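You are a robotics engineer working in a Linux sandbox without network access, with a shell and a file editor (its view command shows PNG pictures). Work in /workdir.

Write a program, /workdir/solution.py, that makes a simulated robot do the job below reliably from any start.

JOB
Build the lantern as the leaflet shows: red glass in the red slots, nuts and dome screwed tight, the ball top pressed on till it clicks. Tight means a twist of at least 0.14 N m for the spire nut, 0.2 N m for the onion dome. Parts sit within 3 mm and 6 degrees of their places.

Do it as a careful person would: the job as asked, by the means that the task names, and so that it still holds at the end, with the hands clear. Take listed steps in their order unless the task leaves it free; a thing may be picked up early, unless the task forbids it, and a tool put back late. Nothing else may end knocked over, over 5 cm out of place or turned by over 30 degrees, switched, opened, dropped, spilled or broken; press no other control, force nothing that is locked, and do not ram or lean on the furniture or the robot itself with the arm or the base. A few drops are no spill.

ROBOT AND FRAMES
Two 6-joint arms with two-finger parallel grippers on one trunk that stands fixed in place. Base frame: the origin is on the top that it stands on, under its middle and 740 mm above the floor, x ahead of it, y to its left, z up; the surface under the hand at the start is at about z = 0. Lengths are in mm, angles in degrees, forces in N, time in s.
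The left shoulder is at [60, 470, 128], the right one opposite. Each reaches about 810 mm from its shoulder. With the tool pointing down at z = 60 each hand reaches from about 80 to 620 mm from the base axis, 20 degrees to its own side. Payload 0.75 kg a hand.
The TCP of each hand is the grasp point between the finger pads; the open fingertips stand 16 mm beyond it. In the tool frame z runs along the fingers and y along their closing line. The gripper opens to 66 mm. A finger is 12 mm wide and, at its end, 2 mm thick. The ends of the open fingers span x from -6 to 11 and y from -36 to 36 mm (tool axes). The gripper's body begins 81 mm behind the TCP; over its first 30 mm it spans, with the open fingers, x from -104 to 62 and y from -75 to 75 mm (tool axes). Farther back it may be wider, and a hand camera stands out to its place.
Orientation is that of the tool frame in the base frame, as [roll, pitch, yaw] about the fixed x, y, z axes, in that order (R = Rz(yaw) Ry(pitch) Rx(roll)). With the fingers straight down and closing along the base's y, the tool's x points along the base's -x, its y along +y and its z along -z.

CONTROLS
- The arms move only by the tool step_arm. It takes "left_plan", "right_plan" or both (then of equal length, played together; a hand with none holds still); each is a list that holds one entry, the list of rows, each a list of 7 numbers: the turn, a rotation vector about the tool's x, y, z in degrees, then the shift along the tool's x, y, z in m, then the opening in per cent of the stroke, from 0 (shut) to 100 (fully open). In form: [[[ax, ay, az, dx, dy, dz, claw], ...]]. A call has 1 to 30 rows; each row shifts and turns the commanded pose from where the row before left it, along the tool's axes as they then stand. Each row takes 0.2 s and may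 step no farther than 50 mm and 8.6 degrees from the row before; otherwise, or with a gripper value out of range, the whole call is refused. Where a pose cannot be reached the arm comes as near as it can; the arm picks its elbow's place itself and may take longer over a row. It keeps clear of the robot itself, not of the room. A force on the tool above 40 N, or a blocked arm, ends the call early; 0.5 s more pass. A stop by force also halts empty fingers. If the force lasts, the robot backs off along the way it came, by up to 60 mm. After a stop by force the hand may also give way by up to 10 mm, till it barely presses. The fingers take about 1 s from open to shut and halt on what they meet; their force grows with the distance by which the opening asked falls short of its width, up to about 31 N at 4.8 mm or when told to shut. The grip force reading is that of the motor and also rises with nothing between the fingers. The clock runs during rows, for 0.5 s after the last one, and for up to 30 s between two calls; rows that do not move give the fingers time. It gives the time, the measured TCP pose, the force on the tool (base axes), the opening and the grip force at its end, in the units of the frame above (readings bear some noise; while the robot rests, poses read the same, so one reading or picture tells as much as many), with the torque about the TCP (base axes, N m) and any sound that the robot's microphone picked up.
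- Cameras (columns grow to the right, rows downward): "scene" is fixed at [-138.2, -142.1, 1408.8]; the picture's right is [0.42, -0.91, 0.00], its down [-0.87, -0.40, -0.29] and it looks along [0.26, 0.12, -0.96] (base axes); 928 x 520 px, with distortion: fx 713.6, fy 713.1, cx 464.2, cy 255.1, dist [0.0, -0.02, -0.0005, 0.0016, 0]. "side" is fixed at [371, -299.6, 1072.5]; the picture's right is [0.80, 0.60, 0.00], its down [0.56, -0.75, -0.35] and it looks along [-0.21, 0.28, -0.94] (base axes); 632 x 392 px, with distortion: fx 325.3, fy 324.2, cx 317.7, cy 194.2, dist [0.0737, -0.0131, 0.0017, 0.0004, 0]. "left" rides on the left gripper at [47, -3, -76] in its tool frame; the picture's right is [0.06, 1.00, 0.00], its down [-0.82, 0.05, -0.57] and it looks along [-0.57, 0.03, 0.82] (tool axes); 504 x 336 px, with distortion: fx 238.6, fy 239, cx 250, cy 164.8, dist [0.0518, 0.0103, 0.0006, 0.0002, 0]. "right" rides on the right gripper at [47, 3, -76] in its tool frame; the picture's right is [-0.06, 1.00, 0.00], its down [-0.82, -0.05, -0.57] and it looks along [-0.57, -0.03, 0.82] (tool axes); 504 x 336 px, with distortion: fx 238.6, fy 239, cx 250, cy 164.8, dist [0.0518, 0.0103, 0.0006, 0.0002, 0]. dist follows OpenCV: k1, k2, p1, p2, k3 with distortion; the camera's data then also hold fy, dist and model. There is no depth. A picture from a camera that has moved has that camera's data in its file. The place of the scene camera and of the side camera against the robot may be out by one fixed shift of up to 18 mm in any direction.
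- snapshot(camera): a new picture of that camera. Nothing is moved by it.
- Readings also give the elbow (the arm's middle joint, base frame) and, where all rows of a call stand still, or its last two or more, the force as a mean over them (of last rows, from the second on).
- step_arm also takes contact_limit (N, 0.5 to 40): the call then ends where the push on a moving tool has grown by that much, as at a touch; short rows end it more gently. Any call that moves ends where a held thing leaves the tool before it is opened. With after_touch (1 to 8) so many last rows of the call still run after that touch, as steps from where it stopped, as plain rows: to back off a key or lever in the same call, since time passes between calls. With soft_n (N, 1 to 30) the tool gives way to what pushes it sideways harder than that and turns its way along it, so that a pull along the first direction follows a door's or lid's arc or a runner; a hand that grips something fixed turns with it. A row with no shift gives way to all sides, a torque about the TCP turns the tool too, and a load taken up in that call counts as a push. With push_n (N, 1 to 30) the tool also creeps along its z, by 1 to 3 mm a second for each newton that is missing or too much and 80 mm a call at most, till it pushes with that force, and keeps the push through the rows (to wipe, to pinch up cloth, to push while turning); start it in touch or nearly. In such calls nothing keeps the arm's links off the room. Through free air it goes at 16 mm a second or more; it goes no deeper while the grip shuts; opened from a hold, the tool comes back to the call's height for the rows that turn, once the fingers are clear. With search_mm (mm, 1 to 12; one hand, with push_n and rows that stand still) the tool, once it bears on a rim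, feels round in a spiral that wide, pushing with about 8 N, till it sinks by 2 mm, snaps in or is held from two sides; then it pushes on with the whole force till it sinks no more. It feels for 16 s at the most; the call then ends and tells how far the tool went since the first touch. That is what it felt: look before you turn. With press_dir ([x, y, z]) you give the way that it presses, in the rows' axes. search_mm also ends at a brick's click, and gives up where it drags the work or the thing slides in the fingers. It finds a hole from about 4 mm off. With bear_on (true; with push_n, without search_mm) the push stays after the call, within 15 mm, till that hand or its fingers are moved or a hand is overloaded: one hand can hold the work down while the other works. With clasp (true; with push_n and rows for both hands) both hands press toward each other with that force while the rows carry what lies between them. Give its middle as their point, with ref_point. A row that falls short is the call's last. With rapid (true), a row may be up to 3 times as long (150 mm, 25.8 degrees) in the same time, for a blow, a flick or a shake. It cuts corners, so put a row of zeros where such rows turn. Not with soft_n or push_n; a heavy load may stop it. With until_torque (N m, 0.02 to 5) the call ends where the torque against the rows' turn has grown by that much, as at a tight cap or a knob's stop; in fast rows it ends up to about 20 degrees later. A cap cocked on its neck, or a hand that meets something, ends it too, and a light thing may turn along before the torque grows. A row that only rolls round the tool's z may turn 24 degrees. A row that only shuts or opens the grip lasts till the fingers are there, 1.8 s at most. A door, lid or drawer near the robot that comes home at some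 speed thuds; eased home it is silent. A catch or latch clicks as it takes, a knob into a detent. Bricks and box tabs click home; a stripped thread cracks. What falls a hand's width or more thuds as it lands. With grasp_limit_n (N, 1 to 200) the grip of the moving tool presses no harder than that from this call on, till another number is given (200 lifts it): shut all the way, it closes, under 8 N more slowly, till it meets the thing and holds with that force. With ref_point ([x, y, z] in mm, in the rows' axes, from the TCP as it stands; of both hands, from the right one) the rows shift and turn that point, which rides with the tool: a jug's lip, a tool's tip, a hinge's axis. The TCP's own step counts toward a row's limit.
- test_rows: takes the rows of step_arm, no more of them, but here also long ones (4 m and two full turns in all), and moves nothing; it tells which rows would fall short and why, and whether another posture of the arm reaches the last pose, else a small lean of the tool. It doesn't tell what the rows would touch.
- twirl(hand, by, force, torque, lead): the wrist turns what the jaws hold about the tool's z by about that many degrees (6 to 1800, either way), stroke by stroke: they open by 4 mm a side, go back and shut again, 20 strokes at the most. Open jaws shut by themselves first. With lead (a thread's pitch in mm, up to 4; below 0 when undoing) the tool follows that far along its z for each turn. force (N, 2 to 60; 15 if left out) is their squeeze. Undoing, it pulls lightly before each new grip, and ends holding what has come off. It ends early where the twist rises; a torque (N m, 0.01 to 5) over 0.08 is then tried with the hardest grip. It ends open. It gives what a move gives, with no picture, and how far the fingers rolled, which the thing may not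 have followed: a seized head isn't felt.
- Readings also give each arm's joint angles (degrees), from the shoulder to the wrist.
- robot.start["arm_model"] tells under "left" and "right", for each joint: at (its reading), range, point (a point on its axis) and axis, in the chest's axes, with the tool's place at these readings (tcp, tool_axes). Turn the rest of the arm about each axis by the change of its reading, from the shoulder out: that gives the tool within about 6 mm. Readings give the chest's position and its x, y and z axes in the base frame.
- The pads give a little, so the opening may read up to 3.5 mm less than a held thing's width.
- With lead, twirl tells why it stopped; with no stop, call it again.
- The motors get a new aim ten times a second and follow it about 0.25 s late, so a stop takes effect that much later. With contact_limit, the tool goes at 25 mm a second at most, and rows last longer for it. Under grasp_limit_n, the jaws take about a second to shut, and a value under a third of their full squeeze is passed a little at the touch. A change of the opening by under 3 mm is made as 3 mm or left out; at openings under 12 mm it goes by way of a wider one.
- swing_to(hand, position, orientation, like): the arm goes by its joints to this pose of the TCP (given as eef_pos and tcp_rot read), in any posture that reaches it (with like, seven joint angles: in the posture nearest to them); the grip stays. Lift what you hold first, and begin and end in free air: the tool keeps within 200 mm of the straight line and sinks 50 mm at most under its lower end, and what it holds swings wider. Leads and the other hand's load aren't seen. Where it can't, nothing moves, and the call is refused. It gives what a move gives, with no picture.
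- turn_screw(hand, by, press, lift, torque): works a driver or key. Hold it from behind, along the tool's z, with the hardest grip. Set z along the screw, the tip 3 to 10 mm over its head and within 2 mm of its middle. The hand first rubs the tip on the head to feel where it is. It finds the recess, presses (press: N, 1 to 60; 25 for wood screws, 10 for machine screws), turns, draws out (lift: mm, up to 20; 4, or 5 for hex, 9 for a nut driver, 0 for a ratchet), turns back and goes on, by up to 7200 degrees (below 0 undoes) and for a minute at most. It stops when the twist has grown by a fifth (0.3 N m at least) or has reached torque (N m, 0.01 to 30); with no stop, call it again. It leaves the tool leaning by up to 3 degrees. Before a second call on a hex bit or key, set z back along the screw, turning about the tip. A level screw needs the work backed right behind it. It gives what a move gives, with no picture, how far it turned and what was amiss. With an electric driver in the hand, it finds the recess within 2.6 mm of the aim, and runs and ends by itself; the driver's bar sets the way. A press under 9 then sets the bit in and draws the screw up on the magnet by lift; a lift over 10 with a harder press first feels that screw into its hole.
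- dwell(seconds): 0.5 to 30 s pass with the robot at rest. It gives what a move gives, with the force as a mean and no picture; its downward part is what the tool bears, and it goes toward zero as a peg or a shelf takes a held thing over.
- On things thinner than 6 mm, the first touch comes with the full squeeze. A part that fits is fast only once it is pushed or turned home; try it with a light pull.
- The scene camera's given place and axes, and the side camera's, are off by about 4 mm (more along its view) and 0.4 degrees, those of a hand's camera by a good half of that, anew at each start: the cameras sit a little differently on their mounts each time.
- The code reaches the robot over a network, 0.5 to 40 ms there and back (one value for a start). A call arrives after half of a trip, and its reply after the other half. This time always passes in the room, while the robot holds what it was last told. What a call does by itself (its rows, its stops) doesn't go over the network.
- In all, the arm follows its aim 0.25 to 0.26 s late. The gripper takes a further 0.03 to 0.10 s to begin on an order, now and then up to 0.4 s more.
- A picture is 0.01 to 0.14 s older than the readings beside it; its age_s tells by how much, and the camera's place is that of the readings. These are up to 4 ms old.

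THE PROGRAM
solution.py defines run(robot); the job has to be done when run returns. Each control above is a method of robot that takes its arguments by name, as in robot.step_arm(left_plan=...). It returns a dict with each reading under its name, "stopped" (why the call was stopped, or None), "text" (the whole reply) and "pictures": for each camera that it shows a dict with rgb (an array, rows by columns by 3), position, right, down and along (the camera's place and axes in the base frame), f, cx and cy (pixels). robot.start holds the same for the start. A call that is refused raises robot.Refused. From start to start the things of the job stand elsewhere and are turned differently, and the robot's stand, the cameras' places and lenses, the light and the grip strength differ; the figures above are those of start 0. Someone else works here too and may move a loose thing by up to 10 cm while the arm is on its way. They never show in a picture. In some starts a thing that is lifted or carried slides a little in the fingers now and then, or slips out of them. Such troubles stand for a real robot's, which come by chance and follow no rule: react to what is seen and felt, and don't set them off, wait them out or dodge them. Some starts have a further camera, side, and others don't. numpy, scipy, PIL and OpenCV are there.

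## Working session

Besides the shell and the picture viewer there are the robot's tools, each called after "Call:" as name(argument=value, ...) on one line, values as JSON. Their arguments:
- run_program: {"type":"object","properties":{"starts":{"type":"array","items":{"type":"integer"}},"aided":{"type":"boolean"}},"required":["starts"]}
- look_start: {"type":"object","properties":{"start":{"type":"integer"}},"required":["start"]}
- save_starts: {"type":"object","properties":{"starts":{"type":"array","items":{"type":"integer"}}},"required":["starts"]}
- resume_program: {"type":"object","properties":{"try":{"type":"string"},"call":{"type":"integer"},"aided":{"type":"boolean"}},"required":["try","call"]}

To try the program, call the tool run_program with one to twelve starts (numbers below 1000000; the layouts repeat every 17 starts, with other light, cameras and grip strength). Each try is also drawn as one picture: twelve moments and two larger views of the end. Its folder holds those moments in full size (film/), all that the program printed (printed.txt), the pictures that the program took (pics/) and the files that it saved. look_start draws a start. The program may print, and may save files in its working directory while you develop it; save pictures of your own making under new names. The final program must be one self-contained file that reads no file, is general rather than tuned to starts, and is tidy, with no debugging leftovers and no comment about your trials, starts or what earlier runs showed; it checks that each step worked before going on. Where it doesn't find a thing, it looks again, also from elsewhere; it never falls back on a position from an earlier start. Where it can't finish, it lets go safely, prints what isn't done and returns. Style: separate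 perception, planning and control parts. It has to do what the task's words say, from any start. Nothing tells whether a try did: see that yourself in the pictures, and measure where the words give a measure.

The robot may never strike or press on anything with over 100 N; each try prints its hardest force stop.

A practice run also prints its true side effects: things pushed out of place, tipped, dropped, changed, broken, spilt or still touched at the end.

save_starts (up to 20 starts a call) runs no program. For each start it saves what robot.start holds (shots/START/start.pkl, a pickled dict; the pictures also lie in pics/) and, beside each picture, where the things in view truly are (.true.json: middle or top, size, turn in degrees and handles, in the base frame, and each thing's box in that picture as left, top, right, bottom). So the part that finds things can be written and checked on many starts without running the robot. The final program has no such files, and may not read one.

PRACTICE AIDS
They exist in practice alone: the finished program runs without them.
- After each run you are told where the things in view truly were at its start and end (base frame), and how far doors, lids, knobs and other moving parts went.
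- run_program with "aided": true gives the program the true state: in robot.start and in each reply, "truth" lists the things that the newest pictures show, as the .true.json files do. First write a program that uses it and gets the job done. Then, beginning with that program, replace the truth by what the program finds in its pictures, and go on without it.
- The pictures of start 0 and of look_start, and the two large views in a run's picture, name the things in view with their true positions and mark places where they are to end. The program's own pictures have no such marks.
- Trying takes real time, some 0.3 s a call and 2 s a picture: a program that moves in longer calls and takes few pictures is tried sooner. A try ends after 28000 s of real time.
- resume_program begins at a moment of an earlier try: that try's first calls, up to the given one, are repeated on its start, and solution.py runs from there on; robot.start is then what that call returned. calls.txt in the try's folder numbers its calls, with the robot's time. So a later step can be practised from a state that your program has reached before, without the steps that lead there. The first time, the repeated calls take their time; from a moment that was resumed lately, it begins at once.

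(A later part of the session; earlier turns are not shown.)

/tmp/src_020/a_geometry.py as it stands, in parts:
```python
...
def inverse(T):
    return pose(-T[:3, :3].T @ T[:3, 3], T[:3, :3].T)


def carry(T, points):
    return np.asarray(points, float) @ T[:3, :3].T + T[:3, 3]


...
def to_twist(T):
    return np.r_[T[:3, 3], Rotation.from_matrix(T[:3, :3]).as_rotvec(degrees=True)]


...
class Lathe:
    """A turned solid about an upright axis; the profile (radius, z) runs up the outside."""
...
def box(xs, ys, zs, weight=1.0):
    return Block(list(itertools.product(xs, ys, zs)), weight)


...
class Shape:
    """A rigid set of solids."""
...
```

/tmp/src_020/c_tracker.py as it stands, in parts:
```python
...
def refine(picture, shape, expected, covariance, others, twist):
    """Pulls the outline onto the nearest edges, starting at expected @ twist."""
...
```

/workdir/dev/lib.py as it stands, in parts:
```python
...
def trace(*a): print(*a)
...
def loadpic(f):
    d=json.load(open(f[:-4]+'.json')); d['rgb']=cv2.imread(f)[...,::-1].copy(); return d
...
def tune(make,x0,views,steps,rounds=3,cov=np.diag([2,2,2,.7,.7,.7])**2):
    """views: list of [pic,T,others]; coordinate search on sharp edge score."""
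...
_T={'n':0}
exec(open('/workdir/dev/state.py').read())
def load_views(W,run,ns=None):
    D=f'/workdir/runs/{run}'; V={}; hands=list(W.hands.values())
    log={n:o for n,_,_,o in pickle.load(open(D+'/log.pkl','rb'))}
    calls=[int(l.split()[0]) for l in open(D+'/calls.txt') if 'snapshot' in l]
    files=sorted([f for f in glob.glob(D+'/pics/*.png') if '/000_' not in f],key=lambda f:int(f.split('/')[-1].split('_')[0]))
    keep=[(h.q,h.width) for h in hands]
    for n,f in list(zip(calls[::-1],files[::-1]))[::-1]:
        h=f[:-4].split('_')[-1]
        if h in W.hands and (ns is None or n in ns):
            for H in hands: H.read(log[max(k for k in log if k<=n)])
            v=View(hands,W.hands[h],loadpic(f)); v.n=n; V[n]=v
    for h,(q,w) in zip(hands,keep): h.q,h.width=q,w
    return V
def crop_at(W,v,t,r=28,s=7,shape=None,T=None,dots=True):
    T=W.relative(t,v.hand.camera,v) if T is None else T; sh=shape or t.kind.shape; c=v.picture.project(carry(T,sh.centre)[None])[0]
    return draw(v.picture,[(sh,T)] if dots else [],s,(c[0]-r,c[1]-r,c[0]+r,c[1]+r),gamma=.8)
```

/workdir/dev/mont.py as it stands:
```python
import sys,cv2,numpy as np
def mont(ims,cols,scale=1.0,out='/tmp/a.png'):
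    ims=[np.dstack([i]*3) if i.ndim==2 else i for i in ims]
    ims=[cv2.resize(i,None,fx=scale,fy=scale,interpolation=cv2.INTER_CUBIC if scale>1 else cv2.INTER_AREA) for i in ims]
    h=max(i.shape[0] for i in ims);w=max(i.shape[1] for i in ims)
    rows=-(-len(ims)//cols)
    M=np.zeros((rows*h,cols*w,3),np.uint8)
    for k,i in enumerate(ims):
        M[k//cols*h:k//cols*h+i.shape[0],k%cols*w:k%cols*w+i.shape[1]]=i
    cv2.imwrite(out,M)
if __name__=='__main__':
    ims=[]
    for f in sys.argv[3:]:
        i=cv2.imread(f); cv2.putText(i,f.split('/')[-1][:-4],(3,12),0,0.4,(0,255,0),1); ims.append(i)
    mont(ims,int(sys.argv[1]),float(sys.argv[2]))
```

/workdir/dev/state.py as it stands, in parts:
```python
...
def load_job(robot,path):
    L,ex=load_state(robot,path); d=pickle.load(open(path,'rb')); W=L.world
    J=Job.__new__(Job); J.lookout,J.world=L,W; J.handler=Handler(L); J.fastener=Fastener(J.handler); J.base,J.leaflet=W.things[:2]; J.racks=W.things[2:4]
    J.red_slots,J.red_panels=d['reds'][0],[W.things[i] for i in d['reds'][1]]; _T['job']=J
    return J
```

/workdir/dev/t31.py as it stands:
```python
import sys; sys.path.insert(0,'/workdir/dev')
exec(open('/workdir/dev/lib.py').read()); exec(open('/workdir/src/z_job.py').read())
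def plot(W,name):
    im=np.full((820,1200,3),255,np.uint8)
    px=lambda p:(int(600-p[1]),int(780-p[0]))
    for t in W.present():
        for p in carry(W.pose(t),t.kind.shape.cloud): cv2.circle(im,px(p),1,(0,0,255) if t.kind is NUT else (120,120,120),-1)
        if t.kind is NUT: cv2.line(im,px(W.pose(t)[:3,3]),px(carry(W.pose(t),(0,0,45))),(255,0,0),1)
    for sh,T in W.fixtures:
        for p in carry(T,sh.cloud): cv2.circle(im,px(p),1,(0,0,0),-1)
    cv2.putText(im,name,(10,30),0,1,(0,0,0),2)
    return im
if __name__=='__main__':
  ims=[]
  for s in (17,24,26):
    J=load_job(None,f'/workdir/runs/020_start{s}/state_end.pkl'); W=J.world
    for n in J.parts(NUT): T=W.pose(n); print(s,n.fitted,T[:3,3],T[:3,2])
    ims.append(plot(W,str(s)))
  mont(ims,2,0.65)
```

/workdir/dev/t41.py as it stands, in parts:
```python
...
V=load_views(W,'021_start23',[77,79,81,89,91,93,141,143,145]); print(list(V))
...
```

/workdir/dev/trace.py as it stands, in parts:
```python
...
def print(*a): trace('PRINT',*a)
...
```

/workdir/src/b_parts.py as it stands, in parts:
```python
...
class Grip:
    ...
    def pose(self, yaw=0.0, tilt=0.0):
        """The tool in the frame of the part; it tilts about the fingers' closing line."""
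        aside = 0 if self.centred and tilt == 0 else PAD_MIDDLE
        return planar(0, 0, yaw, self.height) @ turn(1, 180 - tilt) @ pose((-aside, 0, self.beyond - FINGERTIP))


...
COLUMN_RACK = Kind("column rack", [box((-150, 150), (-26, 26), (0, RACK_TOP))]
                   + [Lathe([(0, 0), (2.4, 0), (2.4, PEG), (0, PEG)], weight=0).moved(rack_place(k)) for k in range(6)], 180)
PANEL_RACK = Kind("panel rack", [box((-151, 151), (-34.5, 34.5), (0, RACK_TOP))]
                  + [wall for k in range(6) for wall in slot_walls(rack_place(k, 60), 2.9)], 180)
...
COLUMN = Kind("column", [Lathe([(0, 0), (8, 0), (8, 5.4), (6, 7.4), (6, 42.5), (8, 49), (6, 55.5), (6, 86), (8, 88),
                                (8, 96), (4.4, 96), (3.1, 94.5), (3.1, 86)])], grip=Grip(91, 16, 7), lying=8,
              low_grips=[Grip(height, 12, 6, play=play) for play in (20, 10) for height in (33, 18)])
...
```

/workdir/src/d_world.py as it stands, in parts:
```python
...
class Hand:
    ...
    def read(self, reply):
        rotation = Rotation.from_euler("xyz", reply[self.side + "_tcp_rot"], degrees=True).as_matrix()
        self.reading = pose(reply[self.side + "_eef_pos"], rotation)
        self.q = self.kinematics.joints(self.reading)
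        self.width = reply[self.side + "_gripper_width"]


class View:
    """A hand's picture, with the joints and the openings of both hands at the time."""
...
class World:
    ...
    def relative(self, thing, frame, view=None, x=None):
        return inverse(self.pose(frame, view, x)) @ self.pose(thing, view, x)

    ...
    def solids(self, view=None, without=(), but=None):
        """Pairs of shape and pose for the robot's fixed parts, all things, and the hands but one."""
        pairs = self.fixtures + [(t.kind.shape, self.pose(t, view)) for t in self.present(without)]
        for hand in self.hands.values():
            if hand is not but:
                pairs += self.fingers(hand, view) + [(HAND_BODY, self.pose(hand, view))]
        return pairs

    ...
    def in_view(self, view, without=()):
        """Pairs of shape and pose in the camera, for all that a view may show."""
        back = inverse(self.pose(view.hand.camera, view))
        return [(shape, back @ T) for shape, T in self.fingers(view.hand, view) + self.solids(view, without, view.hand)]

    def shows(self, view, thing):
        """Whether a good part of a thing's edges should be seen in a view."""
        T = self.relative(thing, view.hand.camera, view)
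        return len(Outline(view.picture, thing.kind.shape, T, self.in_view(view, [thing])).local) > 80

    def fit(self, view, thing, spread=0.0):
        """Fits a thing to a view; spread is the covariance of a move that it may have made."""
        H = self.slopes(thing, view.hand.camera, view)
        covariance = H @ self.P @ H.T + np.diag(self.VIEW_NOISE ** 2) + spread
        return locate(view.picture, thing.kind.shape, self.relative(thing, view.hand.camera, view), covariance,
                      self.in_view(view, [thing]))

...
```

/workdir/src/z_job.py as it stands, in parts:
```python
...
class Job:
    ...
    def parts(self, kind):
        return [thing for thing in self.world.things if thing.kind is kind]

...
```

```bash
cd /workdir; cat dev/t41.py; ls runs | tail -20; ls runs/021_start23 | head -50; ls runs/021_start23/pics | tail -5; ls runs/021_start23/pics | wc -l; python3 -c "
import pickle; v=pickle.load(open('runs/021_start23/views.pkl','rb')); print(len(v),[x[0] for x in v])"; grep -v "settle\|REPLY" runs/021_start23/trace.txt | cut -c1-220 | head -80
```

```text
exec(open('/workdir/dev/t31.py').read().split("if __name__")[0])
J=load_job(None,'/workdir/runs/021_start23/state_end.pkl'); W=J.world; ims=[]
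V=load_views(W,'021_start23',[77,79,81,89,91,93,141,143,145]); print(list(V))
c=np.array([175,118.]); s,T=Hunt(W,list(V.values()),COLUMN,(c-70,c+70)).candidates()[0]; T=right_way_up(COLUMN,T,np.array([197,171,0])); print(s,T)
for v in V.values():
    C=W.pose(v.hand.camera,v); m=carry(T,(0,0,48)); a=T[:3,2]; l=unit(np.cross(a,m-C[:3,3]))
    xs,zs=np.meshgrid(np.arange(-14,14,1/6),np.arange(106,-10,-1/6)); P=T[:3,3]+np.outer(xs.ravel(),l)+np.outer(zs.ravel(),a)
    im=sample(v.picture.rgb,v.picture.project(carry(inverse(C),P)).reshape(*xs.shape,2))[...,::-1].copy()
    for sg in(-1,1): cv2.polylines(im,[np.array([((14+sg*r)*6,(106-z)*6) for r,z in COLUMN.shape.solids[0].profile[:10]]).astype(np.int32)],False,(255,0,255),1)
    cv2.putText(im,'%d %.0f'%(v.n,angle_between(a,m-C[:3,3])),(3,12),0,0.4,(0,0,0),1); ims.append(im)
mont(ims,9,1.0)
018_start26
018_start27
018_start28
019_start19
019_start20
019_start21
019_start24
020_start17
020_start18
020_start19
020_start22
020_start23
020_start24
020_start25
020_start26
020_start27
020_start28
020_start29
020_start30
021_start23
calls.txt
f0002_column.jpg
f0002_column_rack.jpg
f0005_column.jpg
f0005_column_rack.jpg
f0017_column_rack.jpg
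f0019_column_rack.jpg
f0021_column.jpg
f0023_column.jpg
f0025_base.jpg
f0025_roof.jpg
f0027_base.jpg
f0031_column.jpg
f0033_column.jpg
f0035_column.jpg
f0037_column.jpg
f0039_column.jpg
f0041_column.jpg
f0043_base.jpg
f0043_roof.jpg
f0045_base.jpg
f0045_column_rack.jpg
f0045_panel_rack.jpg
f0045_roof.jpg
f0047_base.jpg
f0047_column_rack.jpg
f0047_panel_rack.jpg
f0049_column_rack.jpg
f0049_panel_rack.jpg
f0051_panel_rack.jpg
f0055_base.jpg
f0057_column_rack.jpg
f0064_roof.jpg
f0066_roof.jpg
f0077_column.jpg
f0079_column.jpg
f0081_column.jpg
f0083_column_rack.jpg
f0083_panel_rack.jpg
f0085_base.jpg
f0085_column_rack.jpg
f0085_panel_rack.jpg
f0087_base.jpg
f0087_column_rack.jpg
f0087_roof.jpg
f0089_column.jpg
f0091_column.jpg
f0093_column.jpg
f0095_base.jpg
f0095_panel_rack.jpg
366_left.png
368_left.json
368_left.png
370_left.json
370_left.png
170
84 [2, 5, 17, 19, 21, 23, 25, 27, 29, 31, 33, 35, 37, 39, 41, 43, 45, 47, 49, 51, 53, 55, 57, 60, 62, 64, 66, 68, 70, 72, 74, 77, 79, 81, 83, 85, 87, 89, 91, 93, 95, 97, 99, 101, 103, 105, 107, 109, 112, 114, 116, 118, 120, 122, 124, 126, 129, 131, 133, 135, 137, 139, 141, 143, 145, 147, 149, 151, 153, 155, 157, 159, 161, 164, 166, 168, 170, 172, 174, 176, 178, 181, 183, 185]
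[0 0s] move column right 2.54 tilt 28.00 grip 91 16 7 direct True [290.7  -86.82  16.51]
[2 254s] fit 2 column rack match 0.87 n 104 cost 28.25 d [ 5.92 -0.5  -4.84  0.1   0.22  0.14] LOOSE
[2 254s] fit 2 column match 0.59 n 85 cost 6.02 d [-2.44  0.98  0.82  0.75 -0.84 -0.01]
[5 257s] fit 5 column rack match 0.88 n 91 cost 15.29 d [ 2.15 -0.21 -2.15  0.07 -0.03 -0.04]
[5 257s] fit 5 column match 0.54 n 166 cost 15.17 d [-1.1   0.05  2.18  0.04  0.25  0.01]
[8 260s] gripped column 12.80 27.00 [-2.5, -6.6, 1.7]
[9 261s] lifted 12.80 [196.03 169.12  53.77]
[13 266s] DROPPED column transit [197.53 171.52 105.66]
[13 266s] PRINT Trouble: the column is not in the right hand.
[13 266s] TROUBLE the column is not in the right hand [197.5  168.01 153.53] ['_insert2', 'check_width'] TRUE lantern column [201.0, 211.0, 60.0] yaw -97.0 tilt 0 z [12.0, 108.0]
[13 266s] CHECKPOINT trouble13 call 13
[19 278s] fit 17 column rack match 0.59 n 133 cost 13.83 d [-5.91  1.27  0.6   0.01  0.34  0.01]
[19 278s] fit 19 column rack match 0.70 n 194 cost 1.26 d [-0.91 -0.55 -0.04 -0.19 -0.18 -0.02]
[23 283s] fit 21 column match 0.13 n 102 cost 3.26 d [ 0.49 -2.25 -1.66  0.54  0.68  0.04]
[23 283s] fit 23 column match 0.12 n 121 cost 9.93 d [-4.57  2.44  1.67 -0.08  0.06 -0.05]
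[29 293s] fit 25 base match 0.72 n 747 cost 0.25 d [-0.18  0.33  0.25  0.01  0.04 -0.03]
[29 293s] fit 27 base match 0.66 n 618 cost 0.79 d [-0.23  0.01 -0.03  0.08 -0.01  0.09]
[29 293s] fit 25 roof match 0.68 n 170 cost 0.83 d [-0.41  0.61  0.3  -0.01  0.04 -0.03]
[29 293s] hunt column 401.52 [246.71  44.57  23.32] [ 0.87  0.49 -0.06]
[35 305s] fit 31 column match 0.28 n 53 cost 3.29 d [-0.68 -1.02  2.71  0.31  1.06  0.03]
[35 305s] fit 33 column match 0.32 n 73 cost 6.95 d [ 1.46 -0.81  0.15 -1.17 -3.17  0.02]
[35 305s] fit 35 column match 0.28 n 52 cost 4.58 d [-0.36  0.35 -0.19  0.45  0.78 -0.  ]
[35 305s] HUNTED column 285.42 match 0.29 shares [None, None, None] [248.68  27.1   11.79] tilt 85.92 head 25.68 TRUE lantern column [173.0, 115.0, 14.0] yaw -15.0 tilt 98 z [-3.0, 32.0]
[35 305s] hunt column 381.69 [180.24 178.94  10.53] [-0.11 -0.99 -0.06]
[41 314s] fit 37 column match 0.21 n 74 cost 0.19 d [-0.38  0.15  0.18  0.67 -0.06  0.  ]
[41 314s] fit 39 column match 0.22 n 71 cost 8.37 d [-1.92 -1.81  3.09 -2.36 -1.64  0.  ]
[41 314s] fit 41 column match 0.18 n 93 cost 1.93 d [ 1.11 -0.89  1.43  0.21 -1.45  0.03]
[41 314s] HUNTED column 785.06 match 0.00 shares [0.64, 0.58, 0.69] [183.85 133.74  17.84] tilt 102.38 head -115.99 TRUE lantern column [173.0, 115.0, 14.0] yaw -15.0 tilt 98 z [-3.0, 32.0]
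[74 355s] fit 43 base match 0.73 n 567 cost 0.31 d [-0.24 -0.3   0.46 -0.04  0.04 -0.02]
[74 355s] fit 45 base match 0.71 n 691 cost 0.23 d [ 0.13  0.01  0.22 -0.02  0.02  0.  ]
[74 355s] fit 47 base match 0.75 n 559 cost 0.36 d [ 0.04  0.01  0.29 -0.03  0.01 -0.01]
[74 355s] fit 55 base match 0.65 n 518 cost 1.29 d [-0.35 -0.42 -0.04  0.03  0.01  0.15]
[74 355s] fit 45 column rack match 0.44 n 83 cost 2.28 d [-0.67  0.73  0.16 -0.06  0.01 -0.2 ]
[74 355s] fit 47 column rack match 0.55 n 167 cost 2.01 d [-0.2   0.13  0.1  -0.14  0.07 -0.31]
[74 355s] fit 49 column rack match 0.60 n 136 cost 2.34 d [-0.28 -0.18 -0.31 -0.05  0.    0.32]
[74 355s] fit 57 column rack match 0.56 n 138 cost 2.50 d [ 0.59  0.19  0.12  0.01  0.1  -0.24]
[74 355s] fit 45 panel rack match 0.85 n 141 cost 4.90 d [-1.35  0.15  0.07 -0.09  0.03 -0.03]
[74 355s] fit 47 panel rack match 0.84 n 117 cost 3.28 d [-0.7  -0.38 -0.28 -0.05 -0.03  0.01]
[74 355s] fit 49 panel rack match 0.64 n 159 cost 1.62 d [-0.43  0.43  0.1  -0.01 -0.03  0.12]
[74 355s] fit 51 panel rack match 0.63 n 200 cost 1.63 d [-0.44  0.22  0.2  -0.01 -0.03 -0.12]
[74 355s] fit 43 roof match 0.73 n 172 cost 0.11 d [-0.03  0.15  0.02 -0.    0.01  0.05]
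[74 355s] fit 45 roof match 0.76 n 172 cost 0.96 d [ 0.31 -0.13 -0.28 -0.01 -0.01 -0.17]
[74 355s] fit 64 roof match 0.87 n 275 cost 1.18 d [ 0.2  -0.24 -0.48  0.01 -0.06  0.07]
[74 355s] fit 66 roof match 0.74 n 263 cost 0.29 d [-0.1   0.28  0.04  0.03  0.    0.04]
[74 355s] hunt column 502.82 [175.47 119.46  18.8 ] [0.47 0.87 0.14]
[81 377s] fit 77 column match 0.39 n 86 cost 3.69 d [-2.04 -0.17  0.33  0.18 -2.81  0.  ]
[81 377s] fit 79 column match 0.33 n 118 cost 5.86 d [ 1.56 -0.42 -1.49  0.05 -0.16 -0.04]
[81 377s] fit 81 column match 0.43 n 78 cost 2.98 d [ 0.63 -0.44 -0.08  0.06  0.34  0.06]
[81 377s] HUNTED column 1395.41 match 0.38 shares [0.61, 0.6, 0.61] [175.77 118.44  13.51] tilt 98.47 head -118.51 TRUE lantern column [173.0, 115.0, 14.0] yaw -15.0 tilt 98 z [-3.0, 32.0]
[87 388s] fit 85 base match 0.72 n 392 cost 0.17 d [ 0.04  0.25 -0.21  0.03 -0.02 -0.04]
[87 388s] fit 87 base match 0.72 n 433 cost 2.03 d [ 0.26 -0.55  0.6  -0.01  0.07 -0.05]
[87 388s] fit 83 column rack match 0.47 n 100 cost 15.77 d [-0.47 -1.3  -0.03 -0.09  0.01  0.77]
[87 388s] fit 85 column rack match 0.77 n 127 cost 5.42 d [-0.39  0.9  -0.08 -0.23 -0.05 -0.23]
[87 388s] fit 87 column rack match 0.66 n 90 cost 0.40 d [-0.21 -3.1  -0.    0.03 -0.01 -0.03] LOOSE
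[87 388s] fit 83 panel rack match 0.80 n 340 cost 6.75 d [ 0.77  1.03 -0.69 -0.01 -0.11 -0.1 ]
[87 388s] fit 85 panel rack match 0.68 n 303 cost 0.95 d [-0.18 -0.29  0.09 -0.11  0.05  0.05]
[87 388s] fit 87 roof match 0.67 n 148 cost 0.25 d [ 0.28 -0.19 -0.03 -0.01  0.02  0.06]
[87 388s] hunt column 1133.78 [175.4  119.13  18.17] [-0.47 -0.88 -0.1 ]
[93 400s] fit 89 column match 0.37 n 102 cost 3.31 d [-1.22 -0.23 -2.08 -1.99 -0.78 -0.02]
[93 400s] fit 91 column match 0.42 n 92 cost 10.20 d [-0.05 -0.48 -0.81  0.33  2.02  0.05]
[93 400s] fit 93 column None
[93 400s] HUNTED column 1345.50 match 0.26 shares [0.53, 0.64, 0.66] [174.39 118.84  16.24] tilt 95.45 head -120.48 TRUE lantern column [173.0, 115.0, 14.0] yaw -15.0 tilt 98 z [-3.0, 32.0]
[126 440s] fit 95 base match 0.72 n 759 cost 0.56 d [-0.33  0.59  0.14  0.05  0.03 -0.  ]
[126 440s] fit 97 base match 0.71 n 708 cost 1.50 d [-0.29 -0.47  0.2   0.01  0.02  0.  ]
[126 440s] fit 99 base match 0.72 n 543 cost 0.61 d [ 0.35 -0.01 -0.02 -0.01  0.01 -0.03]
[126 440s] fit 107 base match 0.78 n 335 cost 0.37 d [ 0.27  0.11 -0.14 -0.01 -0.   -0.06]
[126 440s] fit 99 column rack match 0.63 n 134 cost 0.76 d [ 0.08  3.23  0.33  0.    0.   -0.24] LOOSE
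[126 440s] fit 101 column rack match 0.69 n 179 cost 1.27 d [ 0.31  0.01 -0.29  0.   -0.01  0.21]
[126 440s] fit 109 column rack match 0.78 n 160 cost 1.29 d [ 0.17 -0.01 -0.29 -0.21 -0.09  0.  ]
[126 440s] fit 114 column rack match 0.80 n 85 cost 2.30 d [ 1.29 -0.8   1.13 -0.02 -0.06  0.07]
[126 440s] fit 95 panel rack match 0.80 n 124 cost 0.70 d [ 0.23 -0.16 -0.08 -0.05 -0.05  0.13]
[126 440s] fit 97 panel rack match 0.76 n 192 cost 0.49 d [ 0.09 -0.33  0.01 -0.03 -0.   -0.04]
[126 440s] fit 99 panel rack match 0.76 n 209 cost 1.36 d [-0.49 -0.06 -0.15 -0.02 -0.02 -0.  ]
[126 440s] fit 103 panel rack match 0.67 n 165 cost 0.28 d [ 0.16  0.12 -0.    0.05  0.01 -0.05]
[126 440s] fit 95 roof match 0.64 n 144 cost 0.99 d [-0.22 -0.24  0.49 -0.01  0.02 -0.01]
[126 440s] fit 97 roof match 0.71 n 174 cost 0.23 d [ 0.12 -0.16  0.12 -0.02  0.02 -0.01]
[126 440s] fit 116 roof match 0.90 n 300 cost 2.70 d [-1.17  0.21 -0.24  0.03  0.02  0.03]
[126 440s] fit 118 roof match 0.80 n 283 cost 4.09 d [-0.27  1.07  0.04  0.    0.03  0.01]
[126 440s] hunt column 245.48 [175.29 118.21  19.9 ] [0.46 0.88 0.13]
[133 461s] fit 129 column match 0.29 n 81 cost 3.79 d [-1.3  -0.99  0.1  -1.97 -2.64 -0.  ]
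```

```bash
cd /workdir; grep -n -A14 "call 144" runs/020_start23/trace.txt | cut -c1-200; sed -n 140,152p runs/021_start23/calls.txt | cut -c1-200; sed -n 140,152p runs/020_start23/calls.txt | cut -c1-200; ls runs/021_start23/pics | head; tail -c 600 solution.py
```

```text
142:[144 250s] CHECKPOINT done2 call 144
143-[144 250s] move column right 2.54 tilt 28.00 direct True [290.7  -86.82  16.51]
144-[146 254s] fit 146 column rack None
145-[146 254s] fit 146 column match 0.56 n 86 cost 2.37 d [ 0.46  0.03 -0.84  0.74  0.09  0.  ]
146-[147 256s] settle 18 [-0.38 -0.68  2.17  0.18  0.02  0.15] [0. 0. 0. 0. 0. 0.]
147-[148 257s] settle 8 [ 0.69 -0.16  1.52  0.39  0.07  0.01] [ 0.26  0.47 -1.09 -0.05 -0.01 -0.09]
148-[149 257s] fit 149 column rack None
149-[149 257s] fit 149 column match 0.58 n 165 cost 1.47 d [-0.88 -0.5   0.11 -0.22  0.39  0.01]
150-[150 258s] settle 4 [ 1.48 -0.75  0.28  0.16  0.06 -0.02] [ 0.26  0.47 -1.09 -0.05 -0.01 -0.09]
151-[151 259s] settle 0.50 [ 1.72 -0.58 -1.2  -0.08 -0.18 -0.07] [-0.77  1.   -1.22 -0.1  -0.02 -0.08]
152-[152 259s] settle 0.10 [-0.98  0.48 -2.48 -0.39 -0.12 -0.04] [-1.98  1.4  -0.62 -0.08  0.03 -0.04]
153-[153 260s] settle -0.30 [-1.44 -0.44 -6.7  -0.57 -0.   -0.02] [-1.29  1.07  0.61  0.04  0.07 -0.01]
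154-[154 261s] settle -0.70 [-1.51 -0.13 -1.89 -0.56  0.09 -0.05] [-0.28  1.38  3.96  0.21  0.07 -0.  ]
155-[155 262s] settle -1.10 [-0.97  1.02  0.22 -0.03  0.19  0.02] [0.78 1.47 4.91 0.38 0.04 0.03]
156-[156 263s] gripped column 15.10 27.20
140 246.7 s step_arm
141 248.0 s step_arm
142 249.1 s step_arm
143 250.4 s step_arm
144 250.5 s snapshot
145 253.9 s step_arm
146 253.9 s snapshot
147 256.0 s step_arm
148 256.9 s step_arm
149 256.9 s snapshot
150 257.8 s step_arm
151 258.5 s step_arm
152 259.9 s step_arm
140 246.7 s step_arm
141 248.0 s step_arm
142 249.1 s step_arm
143 250.4 s step_arm
144 250.5 s snapshot
145 254.2 s step_arm
146 254.2 s snapshot
147 255.9 s step_arm
148 257.1 s step_arm
149 257.1 s snapshot
150 258.0 s step_arm
151 258.7 s step_arm
152 259.4 s step_arm
171_right.json
171_right.png
173_right.json
173_right.png
176_right.json
176_right.png
190_left.json
190_left.png
192_left.json
192_left.png
 arm.grip(0); trace('DROPPED',part.kind.name,how,W.pose(part)[:3,3])
            self.check_width(arm,part)
    return _insert(self,arm,part,move)
Handler.insert=_insert2
_work=Job.work_on
def _work2(self,part,goal,others,done):
    try: _work(self,part,goal,others,done)
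    except NoRoute: save_state(self.lookout,f"noroute{_T['n']}"); raise
Job.work_on=_work2



def _run(robot):
    job=load_job(robot,'/workdir/runs/020_start23/state_done2.pkl'); _T['n']=0
    try:
        [job.fit_all(*s) for s in job.steps()[2:4]]
    except (Failure,DeadEnd) as e: print('Stopped:',e)
    job.clear_hands()
```

```bash
cd /workdir; R=runs/021_start23; python3 dev/mont.py 2 0.9 $R/f0002_column_rack.jpg $R/f0002_column.jpg $R/f0005_column_rack.jpg $R/f0005_column.jpg
```

```text
(no output)
```

View /tmp/a.png

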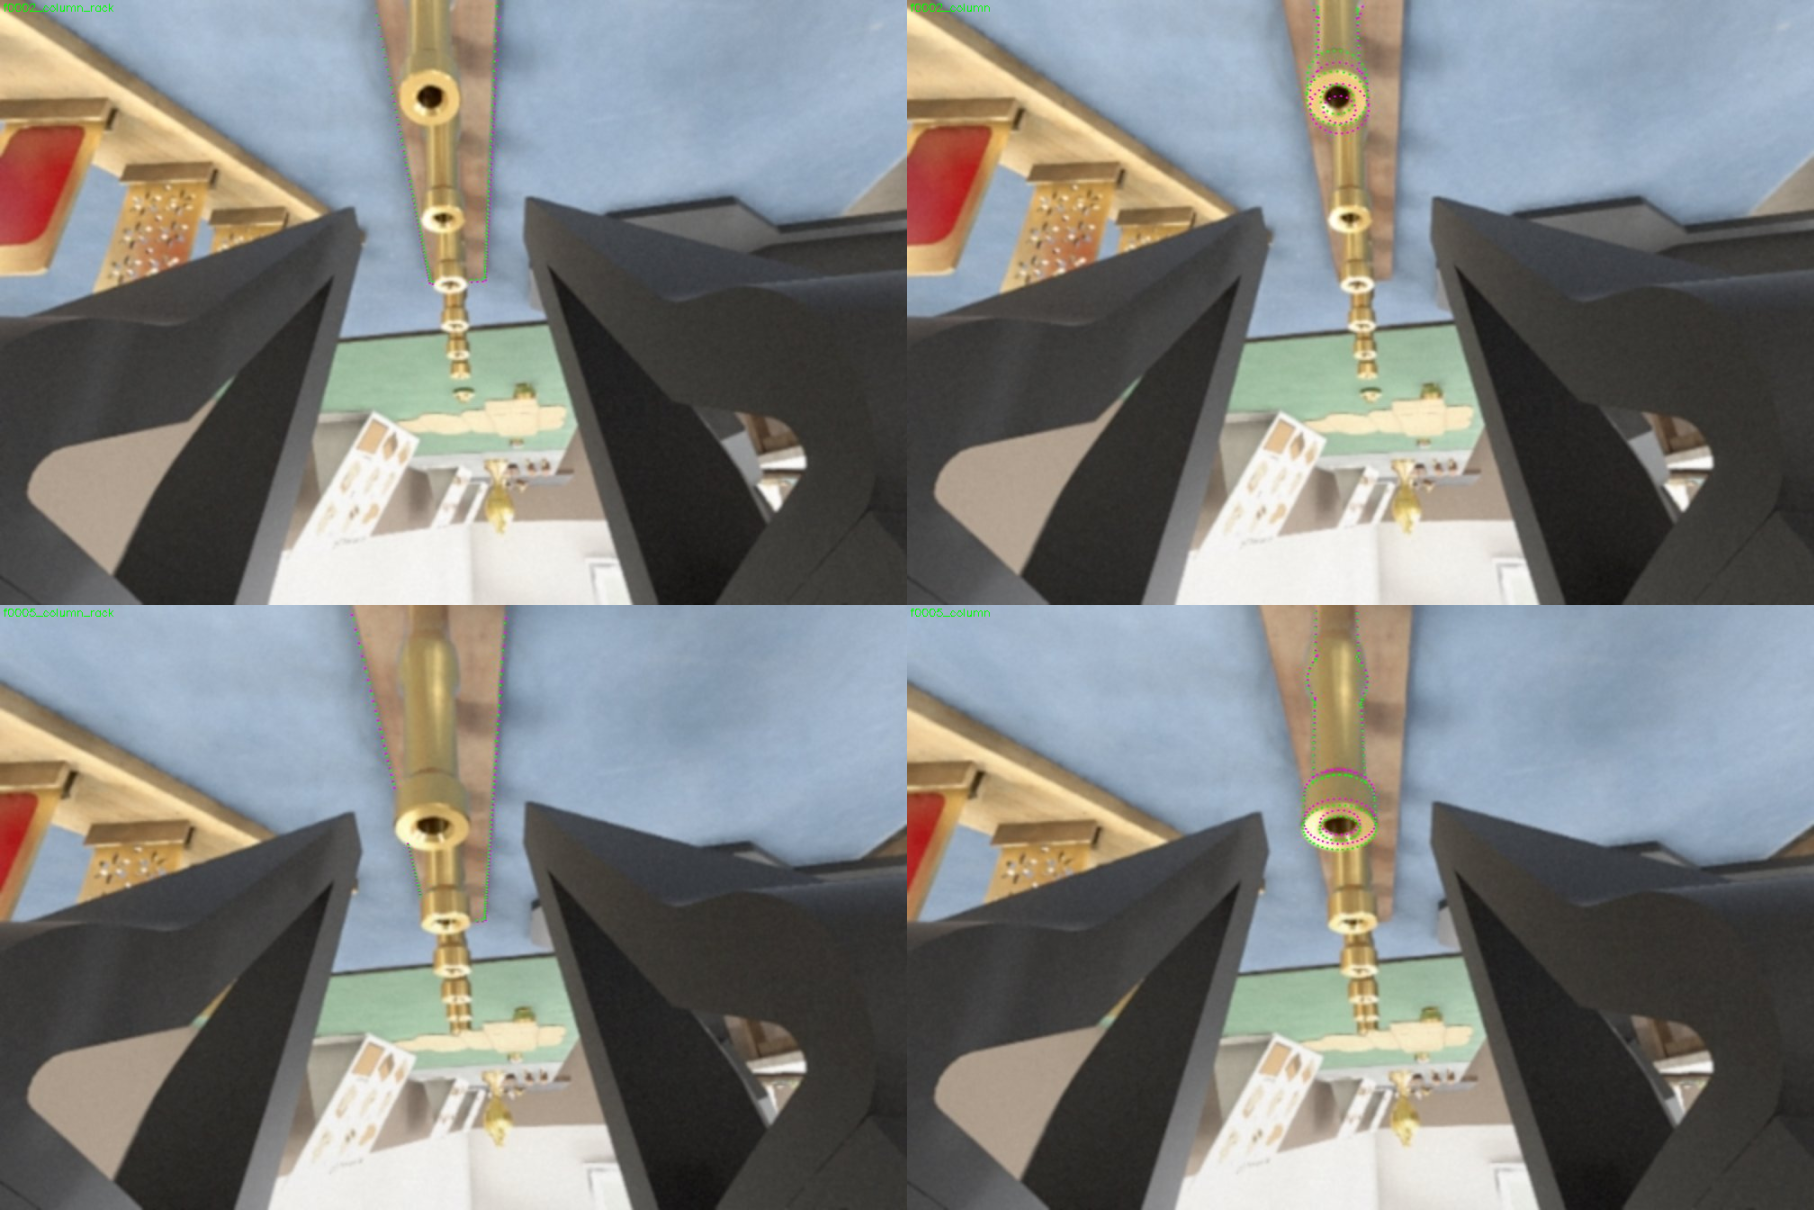

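```bash
cd /workdir; python3 - <<'E'
import json,glob
for s in range(0,17,2):
    t=json.load(open(f'shots/{s}/pics/000_scene.true.json'))['things']
    print(s,[(x['name'][:14],x.get('size')) for x in t if 'board' in x['name'] or 'rack' in x['name']], [(x['name'][:14],x.get('size')) for x in t if 'column' in x['name'] and 'board' not in x['name']][:1])
E
for r in runs/020_start*; do grep "column rack match" $r/trace.txt | awk '{print}' | sed 's/.*n \([0-9]*\) cost \([0-9.]*\) d \[\(.*\)\].*/\1 \2 \3/' | awk -v r=$r '{z+=$5;c+=$2;n++} END{print r,n,z/n,c/n}'; grep -c "column rack None" $r/trace.txt; done;  for r in runs/020_start*; do grep "panel rack match" $r/trace.txt | sed 's/.*n \([0-9]*\) cost \([0-9.]*\) d \[\(.*\)\].*/\1 \2 \3/' | awk -v r=$r '{z+=$5;c+=$2;n++} END{print r,n,z/n,c/n}'; grep -c "panel rack None" $r/trace.txt; done
```

```text
0 [] [('lantern column', [16.0, 16.0, 96.0])]
2 [] [('lantern column', [16.0, 16.0, 96.0])]
4 [] [('lantern column', [16.0, 16.0, 96.0])]
6 [] [('lantern column', [16.0, 16.0, 96.0])]
8 [] [('lantern column', [16.0, 16.0, 96.0])]
10 [] [('lantern column', [16.0, 16.0, 96.0])]
12 [] [('lantern column', [16.0, 16.0, 96.0])]
14 [] [('lantern column', [16.0, 16.0, 96.0])]
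16 [] [('lantern column', [16.0, 16.0, 96.0])]
runs/020_start17 16 -0.91 8.07688
0
runs/020_start18 15 -1.29333 10.8293
5
runs/020_start19 16 -0.268125 3.6025
0
runs/020_start22 16 -0.03 1.71063
0
runs/020_start23 14 0.279286 4.32071
2
runs/020_start24 15 -0.341333 5.47867
1
runs/020_start25 15 -0.478 3.986
1
runs/020_start26 16 -0.645625 7.98687
0
runs/020_start27 16 -0.86625 7.00375
0
runs/020_start28 16 -1.37563 10.8881
0
runs/020_start29 16 -0.235 3.33937
0
runs/020_start30 14 -1.04 9.79714
2
runs/020_start17 16 0.14 2.33
0
runs/020_start18 16 0.178125 3.34563
0
runs/020_start19 16 0.46375 4.28875
0
runs/020_start22 20 0.2625 2.9075
0
runs/020_start23 16 0.1975 2.70625
0
runs/020_start24 16 0.183125 2.585
0
runs/020_start25 16 0.1425 2.72813
0
runs/020_start26 16 0.34625 2.57688
0
runs/020_start27 16 0.266875 2.45062
0
runs/020_start28 16 0.324375 2.89313
0
runs/020_start29 16 0.25625 1.905
0
runs/020_start30 18 0.035 1.73778
0
```

```bash
cd /workdir; export OMP_NUM_THREADS=1 OPENBLAS_NUM_THREADS=1; python3 - <<'E'
s=open('dev/lib.py').read()
a=s.index('def load_views'); b=s.index('def crop_at')
s=s[:a]+'''def load_views(W,run,ns=None):
    D=f'/workdir/runs/{run}'; V={}; hands=list(W.hands.values())
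    recs=pickle.load(open(D+'/views.pkl','rb'))
    files=sorted([f for f in glob.glob(D+'/pics/*.png') if '/000_' not in f],key=lambda f:int(f.split('/')[-1].split('_')[0]))
    keep=[(h.q,h.width) for h in hands]
    for (n,side,js),f in list(zip(recs[::-1],files[::-1]))[::-1]:
        assert f.endswith(side+'.png')
        if ns is None or n in ns:
            for H,(q,w) in zip(hands,js): H.q,H.width=q,w
            v=View(hands,W.hands[side],loadpic(f)); v.n=n; V[n]=v
    for h,(q,w) in zip(hands,keep): h.q,h.width=q,w
    return V
'''+s[b:]
open('dev/lib.py','w').write(s)
E
cat dev/t31.py | head -20; ls runs/020_start18/views.pkl; python3 dev/t41.py
```

```text
import sys; sys.path.insert(0,'/workdir/dev')
exec(open('/workdir/dev/lib.py').read()); exec(open('/workdir/src/z_job.py').read())
def plot(W,name):
    im=np.full((820,1200,3),255,np.uint8)
    px=lambda p:(int(600-p[1]),int(780-p[0]))
    for t in W.present():
        for p in carry(W.pose(t),t.kind.shape.cloud): cv2.circle(im,px(p),1,(0,0,255) if t.kind is NUT else (120,120,120),-1)
        if t.kind is NUT: cv2.line(im,px(W.pose(t)[:3,3]),px(carry(W.pose(t),(0,0,45))),(255,0,0),1)
    for sh,T in W.fixtures:
        for p in carry(T,sh.cloud): cv2.circle(im,px(p),1,(0,0,0),-1)
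    cv2.putText(im,name,(10,30),0,1,(0,0,0),2)
    return im
if __name__=='__main__':
  ims=[]
  for s in (17,24,26):
    J=load_job(None,f'/workdir/runs/020_start{s}/state_end.pkl'); W=J.world
    for n in J.parts(NUT): T=W.pose(n); print(s,n.fitted,T[:3,3],T[:3,2])
    ims.append(plot(W,str(s)))
  mont(ims,2,0.65)
runs/020_start18/views.pkl
[77, 79, 81, 89, 91, 93, 141, 143, 145]
1357.9034349128947 [[ -0.05  -0.88  -0.47 197.32]
 [ -0.09   0.48  -0.88 159.9 ]
 [  0.99  -0.    -0.1   21.71]
 [  0.     0.     0.     1.  ]]
```

View /tmp/a.png

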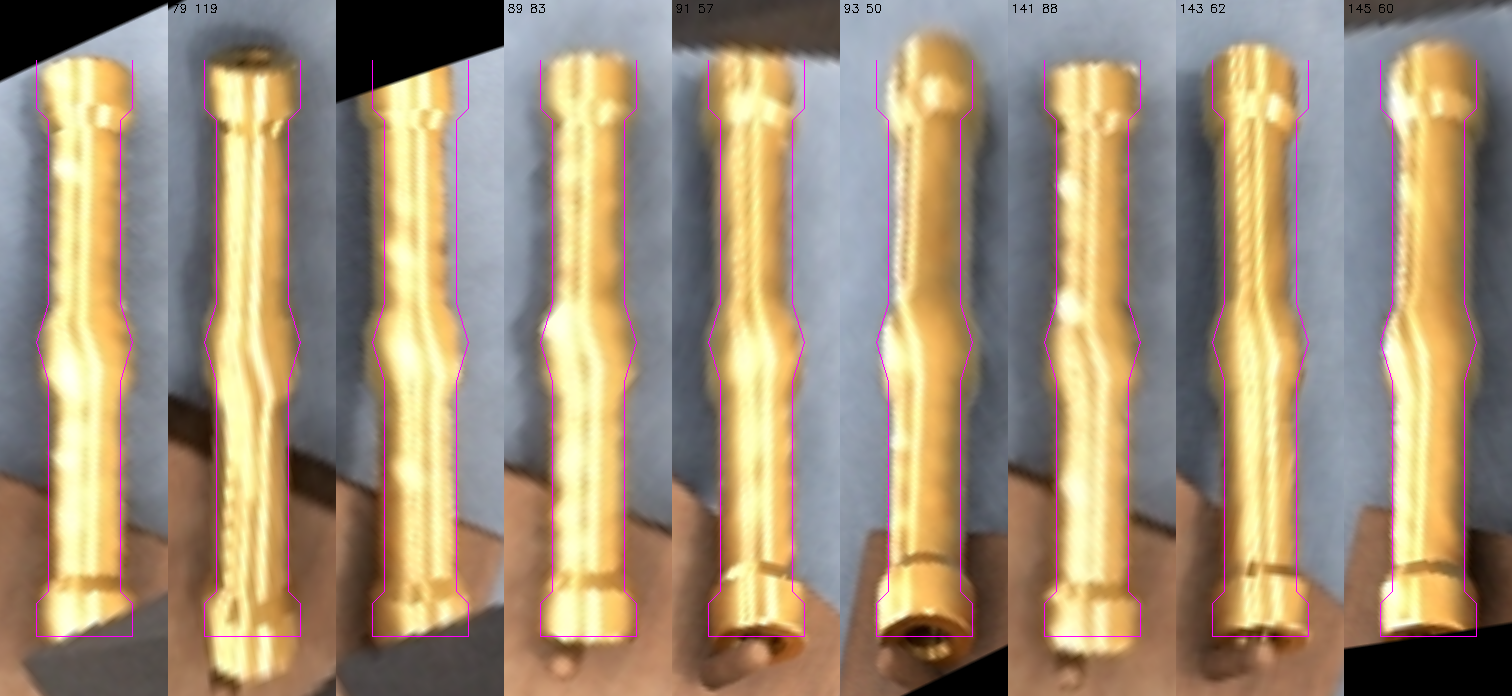

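```bash
cd /workdir; export OMP_NUM_THREADS=1 OPENBLAS_NUM_THREADS=1; cat > dev/t42.py <<'E'
exec(open('/workdir/dev/t31.py').read().split("if __name__")[0])
J=load_job(None,'/workdir/runs/021_start23/state_end.pkl'); W=J.world
V=load_views(W,'021_start23',[77,79,81,89,91,93,141,143,145])
T=np.array([[-0.05,-0.88,-0.47,197.32],[-0.09,0.48,-0.88,159.9],[0.99,0,-0.1,21.71],[0,0,0,1]]); u,_,v=np.linalg.svd(T[:3,:3]); T[:3,:3]=u@v
views=[[v.picture,inverse(W.pose(v.hand.camera,v))@T,W.in_view(v)] for v in V.values()]
def make(rs,c1,c2,b1,b2,rb,rc):
    half=[(3.1,10),(3.1,1.5),(4.4,0),(rc,0),(rc,c1),(rs,c2),(rs,b1),(rb,b2)]
    return Shape([Lathe(half+[(r,96-z) for r,z in half[::-1]])])
tune(make,dict(rs=6.3,c1=8,c2=10.3,b1=39.5,b2=46,rb=8,rc=8),views,dict(rs=.4,c1=1.5,c2=1.5,b1=2,b2=1.5,rb=.5,rc=.5),4,cov=np.diag([2,2,2,2,2,.7])**2)
E
python3 dev/t42.py
cat > dev/t43.py <<'E'
exec(open('/workdir/dev/t31.py').read().split("if __name__")[0])
import re
for kind,name,x0 in ((COLUMN_RACK,'column rack',dict(l=150,w=26,h=12)),(PANEL_RACK,'panel rack',dict(l=151,w=34.5,h=12))):
    views=[]
    for run in ('020_start18','020_start22','020_start25','020_start28','020_start30'):
        J=load_job(None,f'/workdir/runs/{run}/state_found.pkl'); W=J.world; n0=_T['n']
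        rack=J.parts(kind)[0]
        V=[v for v in load_views(W,run,range(n0)).values() if W.shows(v,rack)]
        V.sort(key=lambda v:np.linalg.norm(W.relative(rack,v.hand.camera,v)[:3,3]))
        for v in V[:5]: views.append([v.picture,W.relative(rack,v.hand.camera,v),W.in_view(v,[rack]),np.diag([2,2,.3,.15,.15,.3])**2])
    def make(l,w,h): return Shape([box((-l,l),(-w,w),(0,h))]+kind.shape.solids[1:])
    def score(x):
        sh=make(**x); return np.mean([f.match if f else 0 for v in views for f in [refine(v[0],sh,v[1],v[3],v[2],np.zeros(6))]])
    for k,ds in (('w',(-2,-1.5,-1,-.5,0,.5,1)),('l',(-3,-2,-1,0,1,2)),('h',(-2,-1,0,1))):
        sc=[score({**x0,k:x0[k]+d}) for d in ds]; print(name,k,dict(zip([x0[k]+d for d in ds],np.round(sc,3).tolist())),flush=True); x0[k]+=ds[np.argmax(sc)]
E
python3 dev/t43.py
```

```text
{'rs': 6.23, 'c1': 7.13, 'c2': 11.07, 'b1': 39.45, 'b2': 46.18, 'rb': 7.86, 'rc': 7.5} 0.527
{'rs': 5.94, 'c1': 7.26, 'c2': 12.14, 'b1': 39.15, 'b2': 45.11, 'rb': 7.74, 'rc': 7.52} 0.562
{'rs': 5.74, 'c1': 7.19, 'c2': 12.06, 'b1': 38.55, 'b2': 45.88, 'rb': 7.69, 'rc': 7.47} 0.562
{'rs': 5.71, 'c1': 6.64, 'c2': 12.61, 'b1': 38.52, 'b2': 45.53, 'rb': 7.52, 'rc': 7.46} 0.557
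column rack w {24: 0.794, 24.5: 0.841, 25: 0.826, 25.5: 0.766, 26: 0.71, 26.5: 0.709, 27: 0.7}
column rack l {147: 0.836, 148: 0.836, 149: 0.837, 150: 0.841, 151: 0.838, 152: 0.833}
column rack h {10: 0.818, 11: 0.835, 12: 0.841, 13: 0.837}
panel rack w {32.5: 0.617, 33.0: 0.632, 33.5: 0.635, 34.0: 0.666, 34.5: 0.697, 35.0: 0.702, 35.5: 0.692}
panel rack l {148: 0.655, 149: 0.693, 150: 0.707, 151: 0.702, 152: 0.688, 153: 0.683}
panel rack h {10: 0.695, 11: 0.702, 12: 0.707, 13: 0.694}
```

```bash
cd /workdir; export OMP_NUM_THREADS=1 OPENBLAS_NUM_THREADS=1; cat > dev/t44.py <<'E'
exec(open('/workdir/dev/t31.py').read().split("if __name__")[0])
import re
def make(rs,c1,c2,b1,b2,rb,rc):
    half=[(3.1,10),(3.1,1.5),(4.4,0),(rc,0),(rc,c1),(rs,c2),(rs,b1),(rb,b2)]
    return Shape([Lathe(half+[(r,96-z) for r,z in half[::-1]])])
views=[]
for run in ('020_start18','020_start22','020_start25','020_start28'):
    L=open(f'/workdir/runs/{run}/trace.txt').read()
    for K in (3,5,8):
        J=load_job(None,f'/workdir/runs/{run}/state_done{K}.pkl'); W=J.world; n0=_T['n']
        v=load_views(W,run,[n0])[n0]
        c=min((t for t in J.parts(COLUMN) if t.fitted),key=lambda t:np.linalg.norm(W.relative(t,v.hand,v)[:2,3]))
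        views.append([v.picture,W.relative(c,v.hand.camera,v),W.in_view(v,[c]),np.diag([1,1,1,.7,.7,.7])**2])
        J=load_job(None,f'/workdir/runs/{run}/state_done{K-1}.pkl'); W=J.world; n0=_T['n']
        ns=[int(m) for m in re.findall(r'fit (\d+) column match',L) if int(m)>n0][:2]
        for v in load_views(W,run,ns).values():
            c=min((t for t in J.parts(COLUMN) if not t.fitted),key=lambda t:np.linalg.norm(carry(W.relative(t,v.hand,v),(0,0,96))))
            f=W.fit(v,c,np.diag([2,2,2,.5,.5,.5])**2)
            views.append([v.picture,f.T,W.in_view(v,[c]),np.diag([1,1,1,.7,.7,.7])**2])
def score(sh):
    fs=[refine(v[0],sh,v[1],v[3],v[2],np.zeros(6)) for v in views]
    return np.mean([f.match for f in fs]), np.mean([to_twist(inverse(v[1])@f.T)[2] for f,v in zip(fs,views)])
print('old',score(COLUMN.shape))
for x in [(6,8,10,39.5,46,8,8),(6,8,10,39.5,46,7.8,7.8),(6,7.5,11,39.5,46,7.8,7.8),(6,7.5,11,39.5,46,7.6,7.6),(6.3,8,10,39.5,46,8,8),(6,8,10,41,46.5,8,8)]: print(x,score(make(*x)))
tune(make,dict(rs=6,c1=8,c2=10.3,b1=39.5,b2=46,rb=8,rc=8),views,dict(rs=.4,c1=1,c2=1,b1=2,b2=1.5,rb=.4,rc=.3),2)
E
python3 dev/t44.py
```

```text
old (np.float64(0.6306071586952168), np.float64(0.018434484964008863))
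(6, 8, 10, 39.5, 46, 8, 8) (np.float64(0.6547337433247121), np.float64(-0.015996543201239888))
(6, 8, 10, 39.5, 46, 7.8, 7.8) (np.float64(0.6443410867636885), np.float64(0.794297744737047))
(6, 7.5, 11, 39.5, 46, 7.8, 7.8) (np.float64(0.6676297518117161), np.float64(0.9076404331282141))
(6, 7.5, 11, 39.5, 46, 7.6, 7.6) (np.float64(0.662561813282355), np.float64(1.6377002354419767))
(6.3, 8, 10, 39.5, 46, 8, 8) (np.float64(0.6701977245783329), np.float64(-0.22765174472610206))
(6, 8, 10, 41, 46.5, 8, 8) (np.float64(0.6439948862406584), np.float64(0.0039680498722189685))
{'rs': 6.21, 'c1': 7.54, 'c2': 11.3, 'b1': 37.5, 'b2': 44.5, 'rb': 7.94, 'rc': 7.88} 0.694
{'rs': 6.3, 'c1': 7.54, 'c2': 12.01, 'b1': 36.07, 'b2': 45.57, 'rb': 8.03, 'rc': 7.85} 0.71
```

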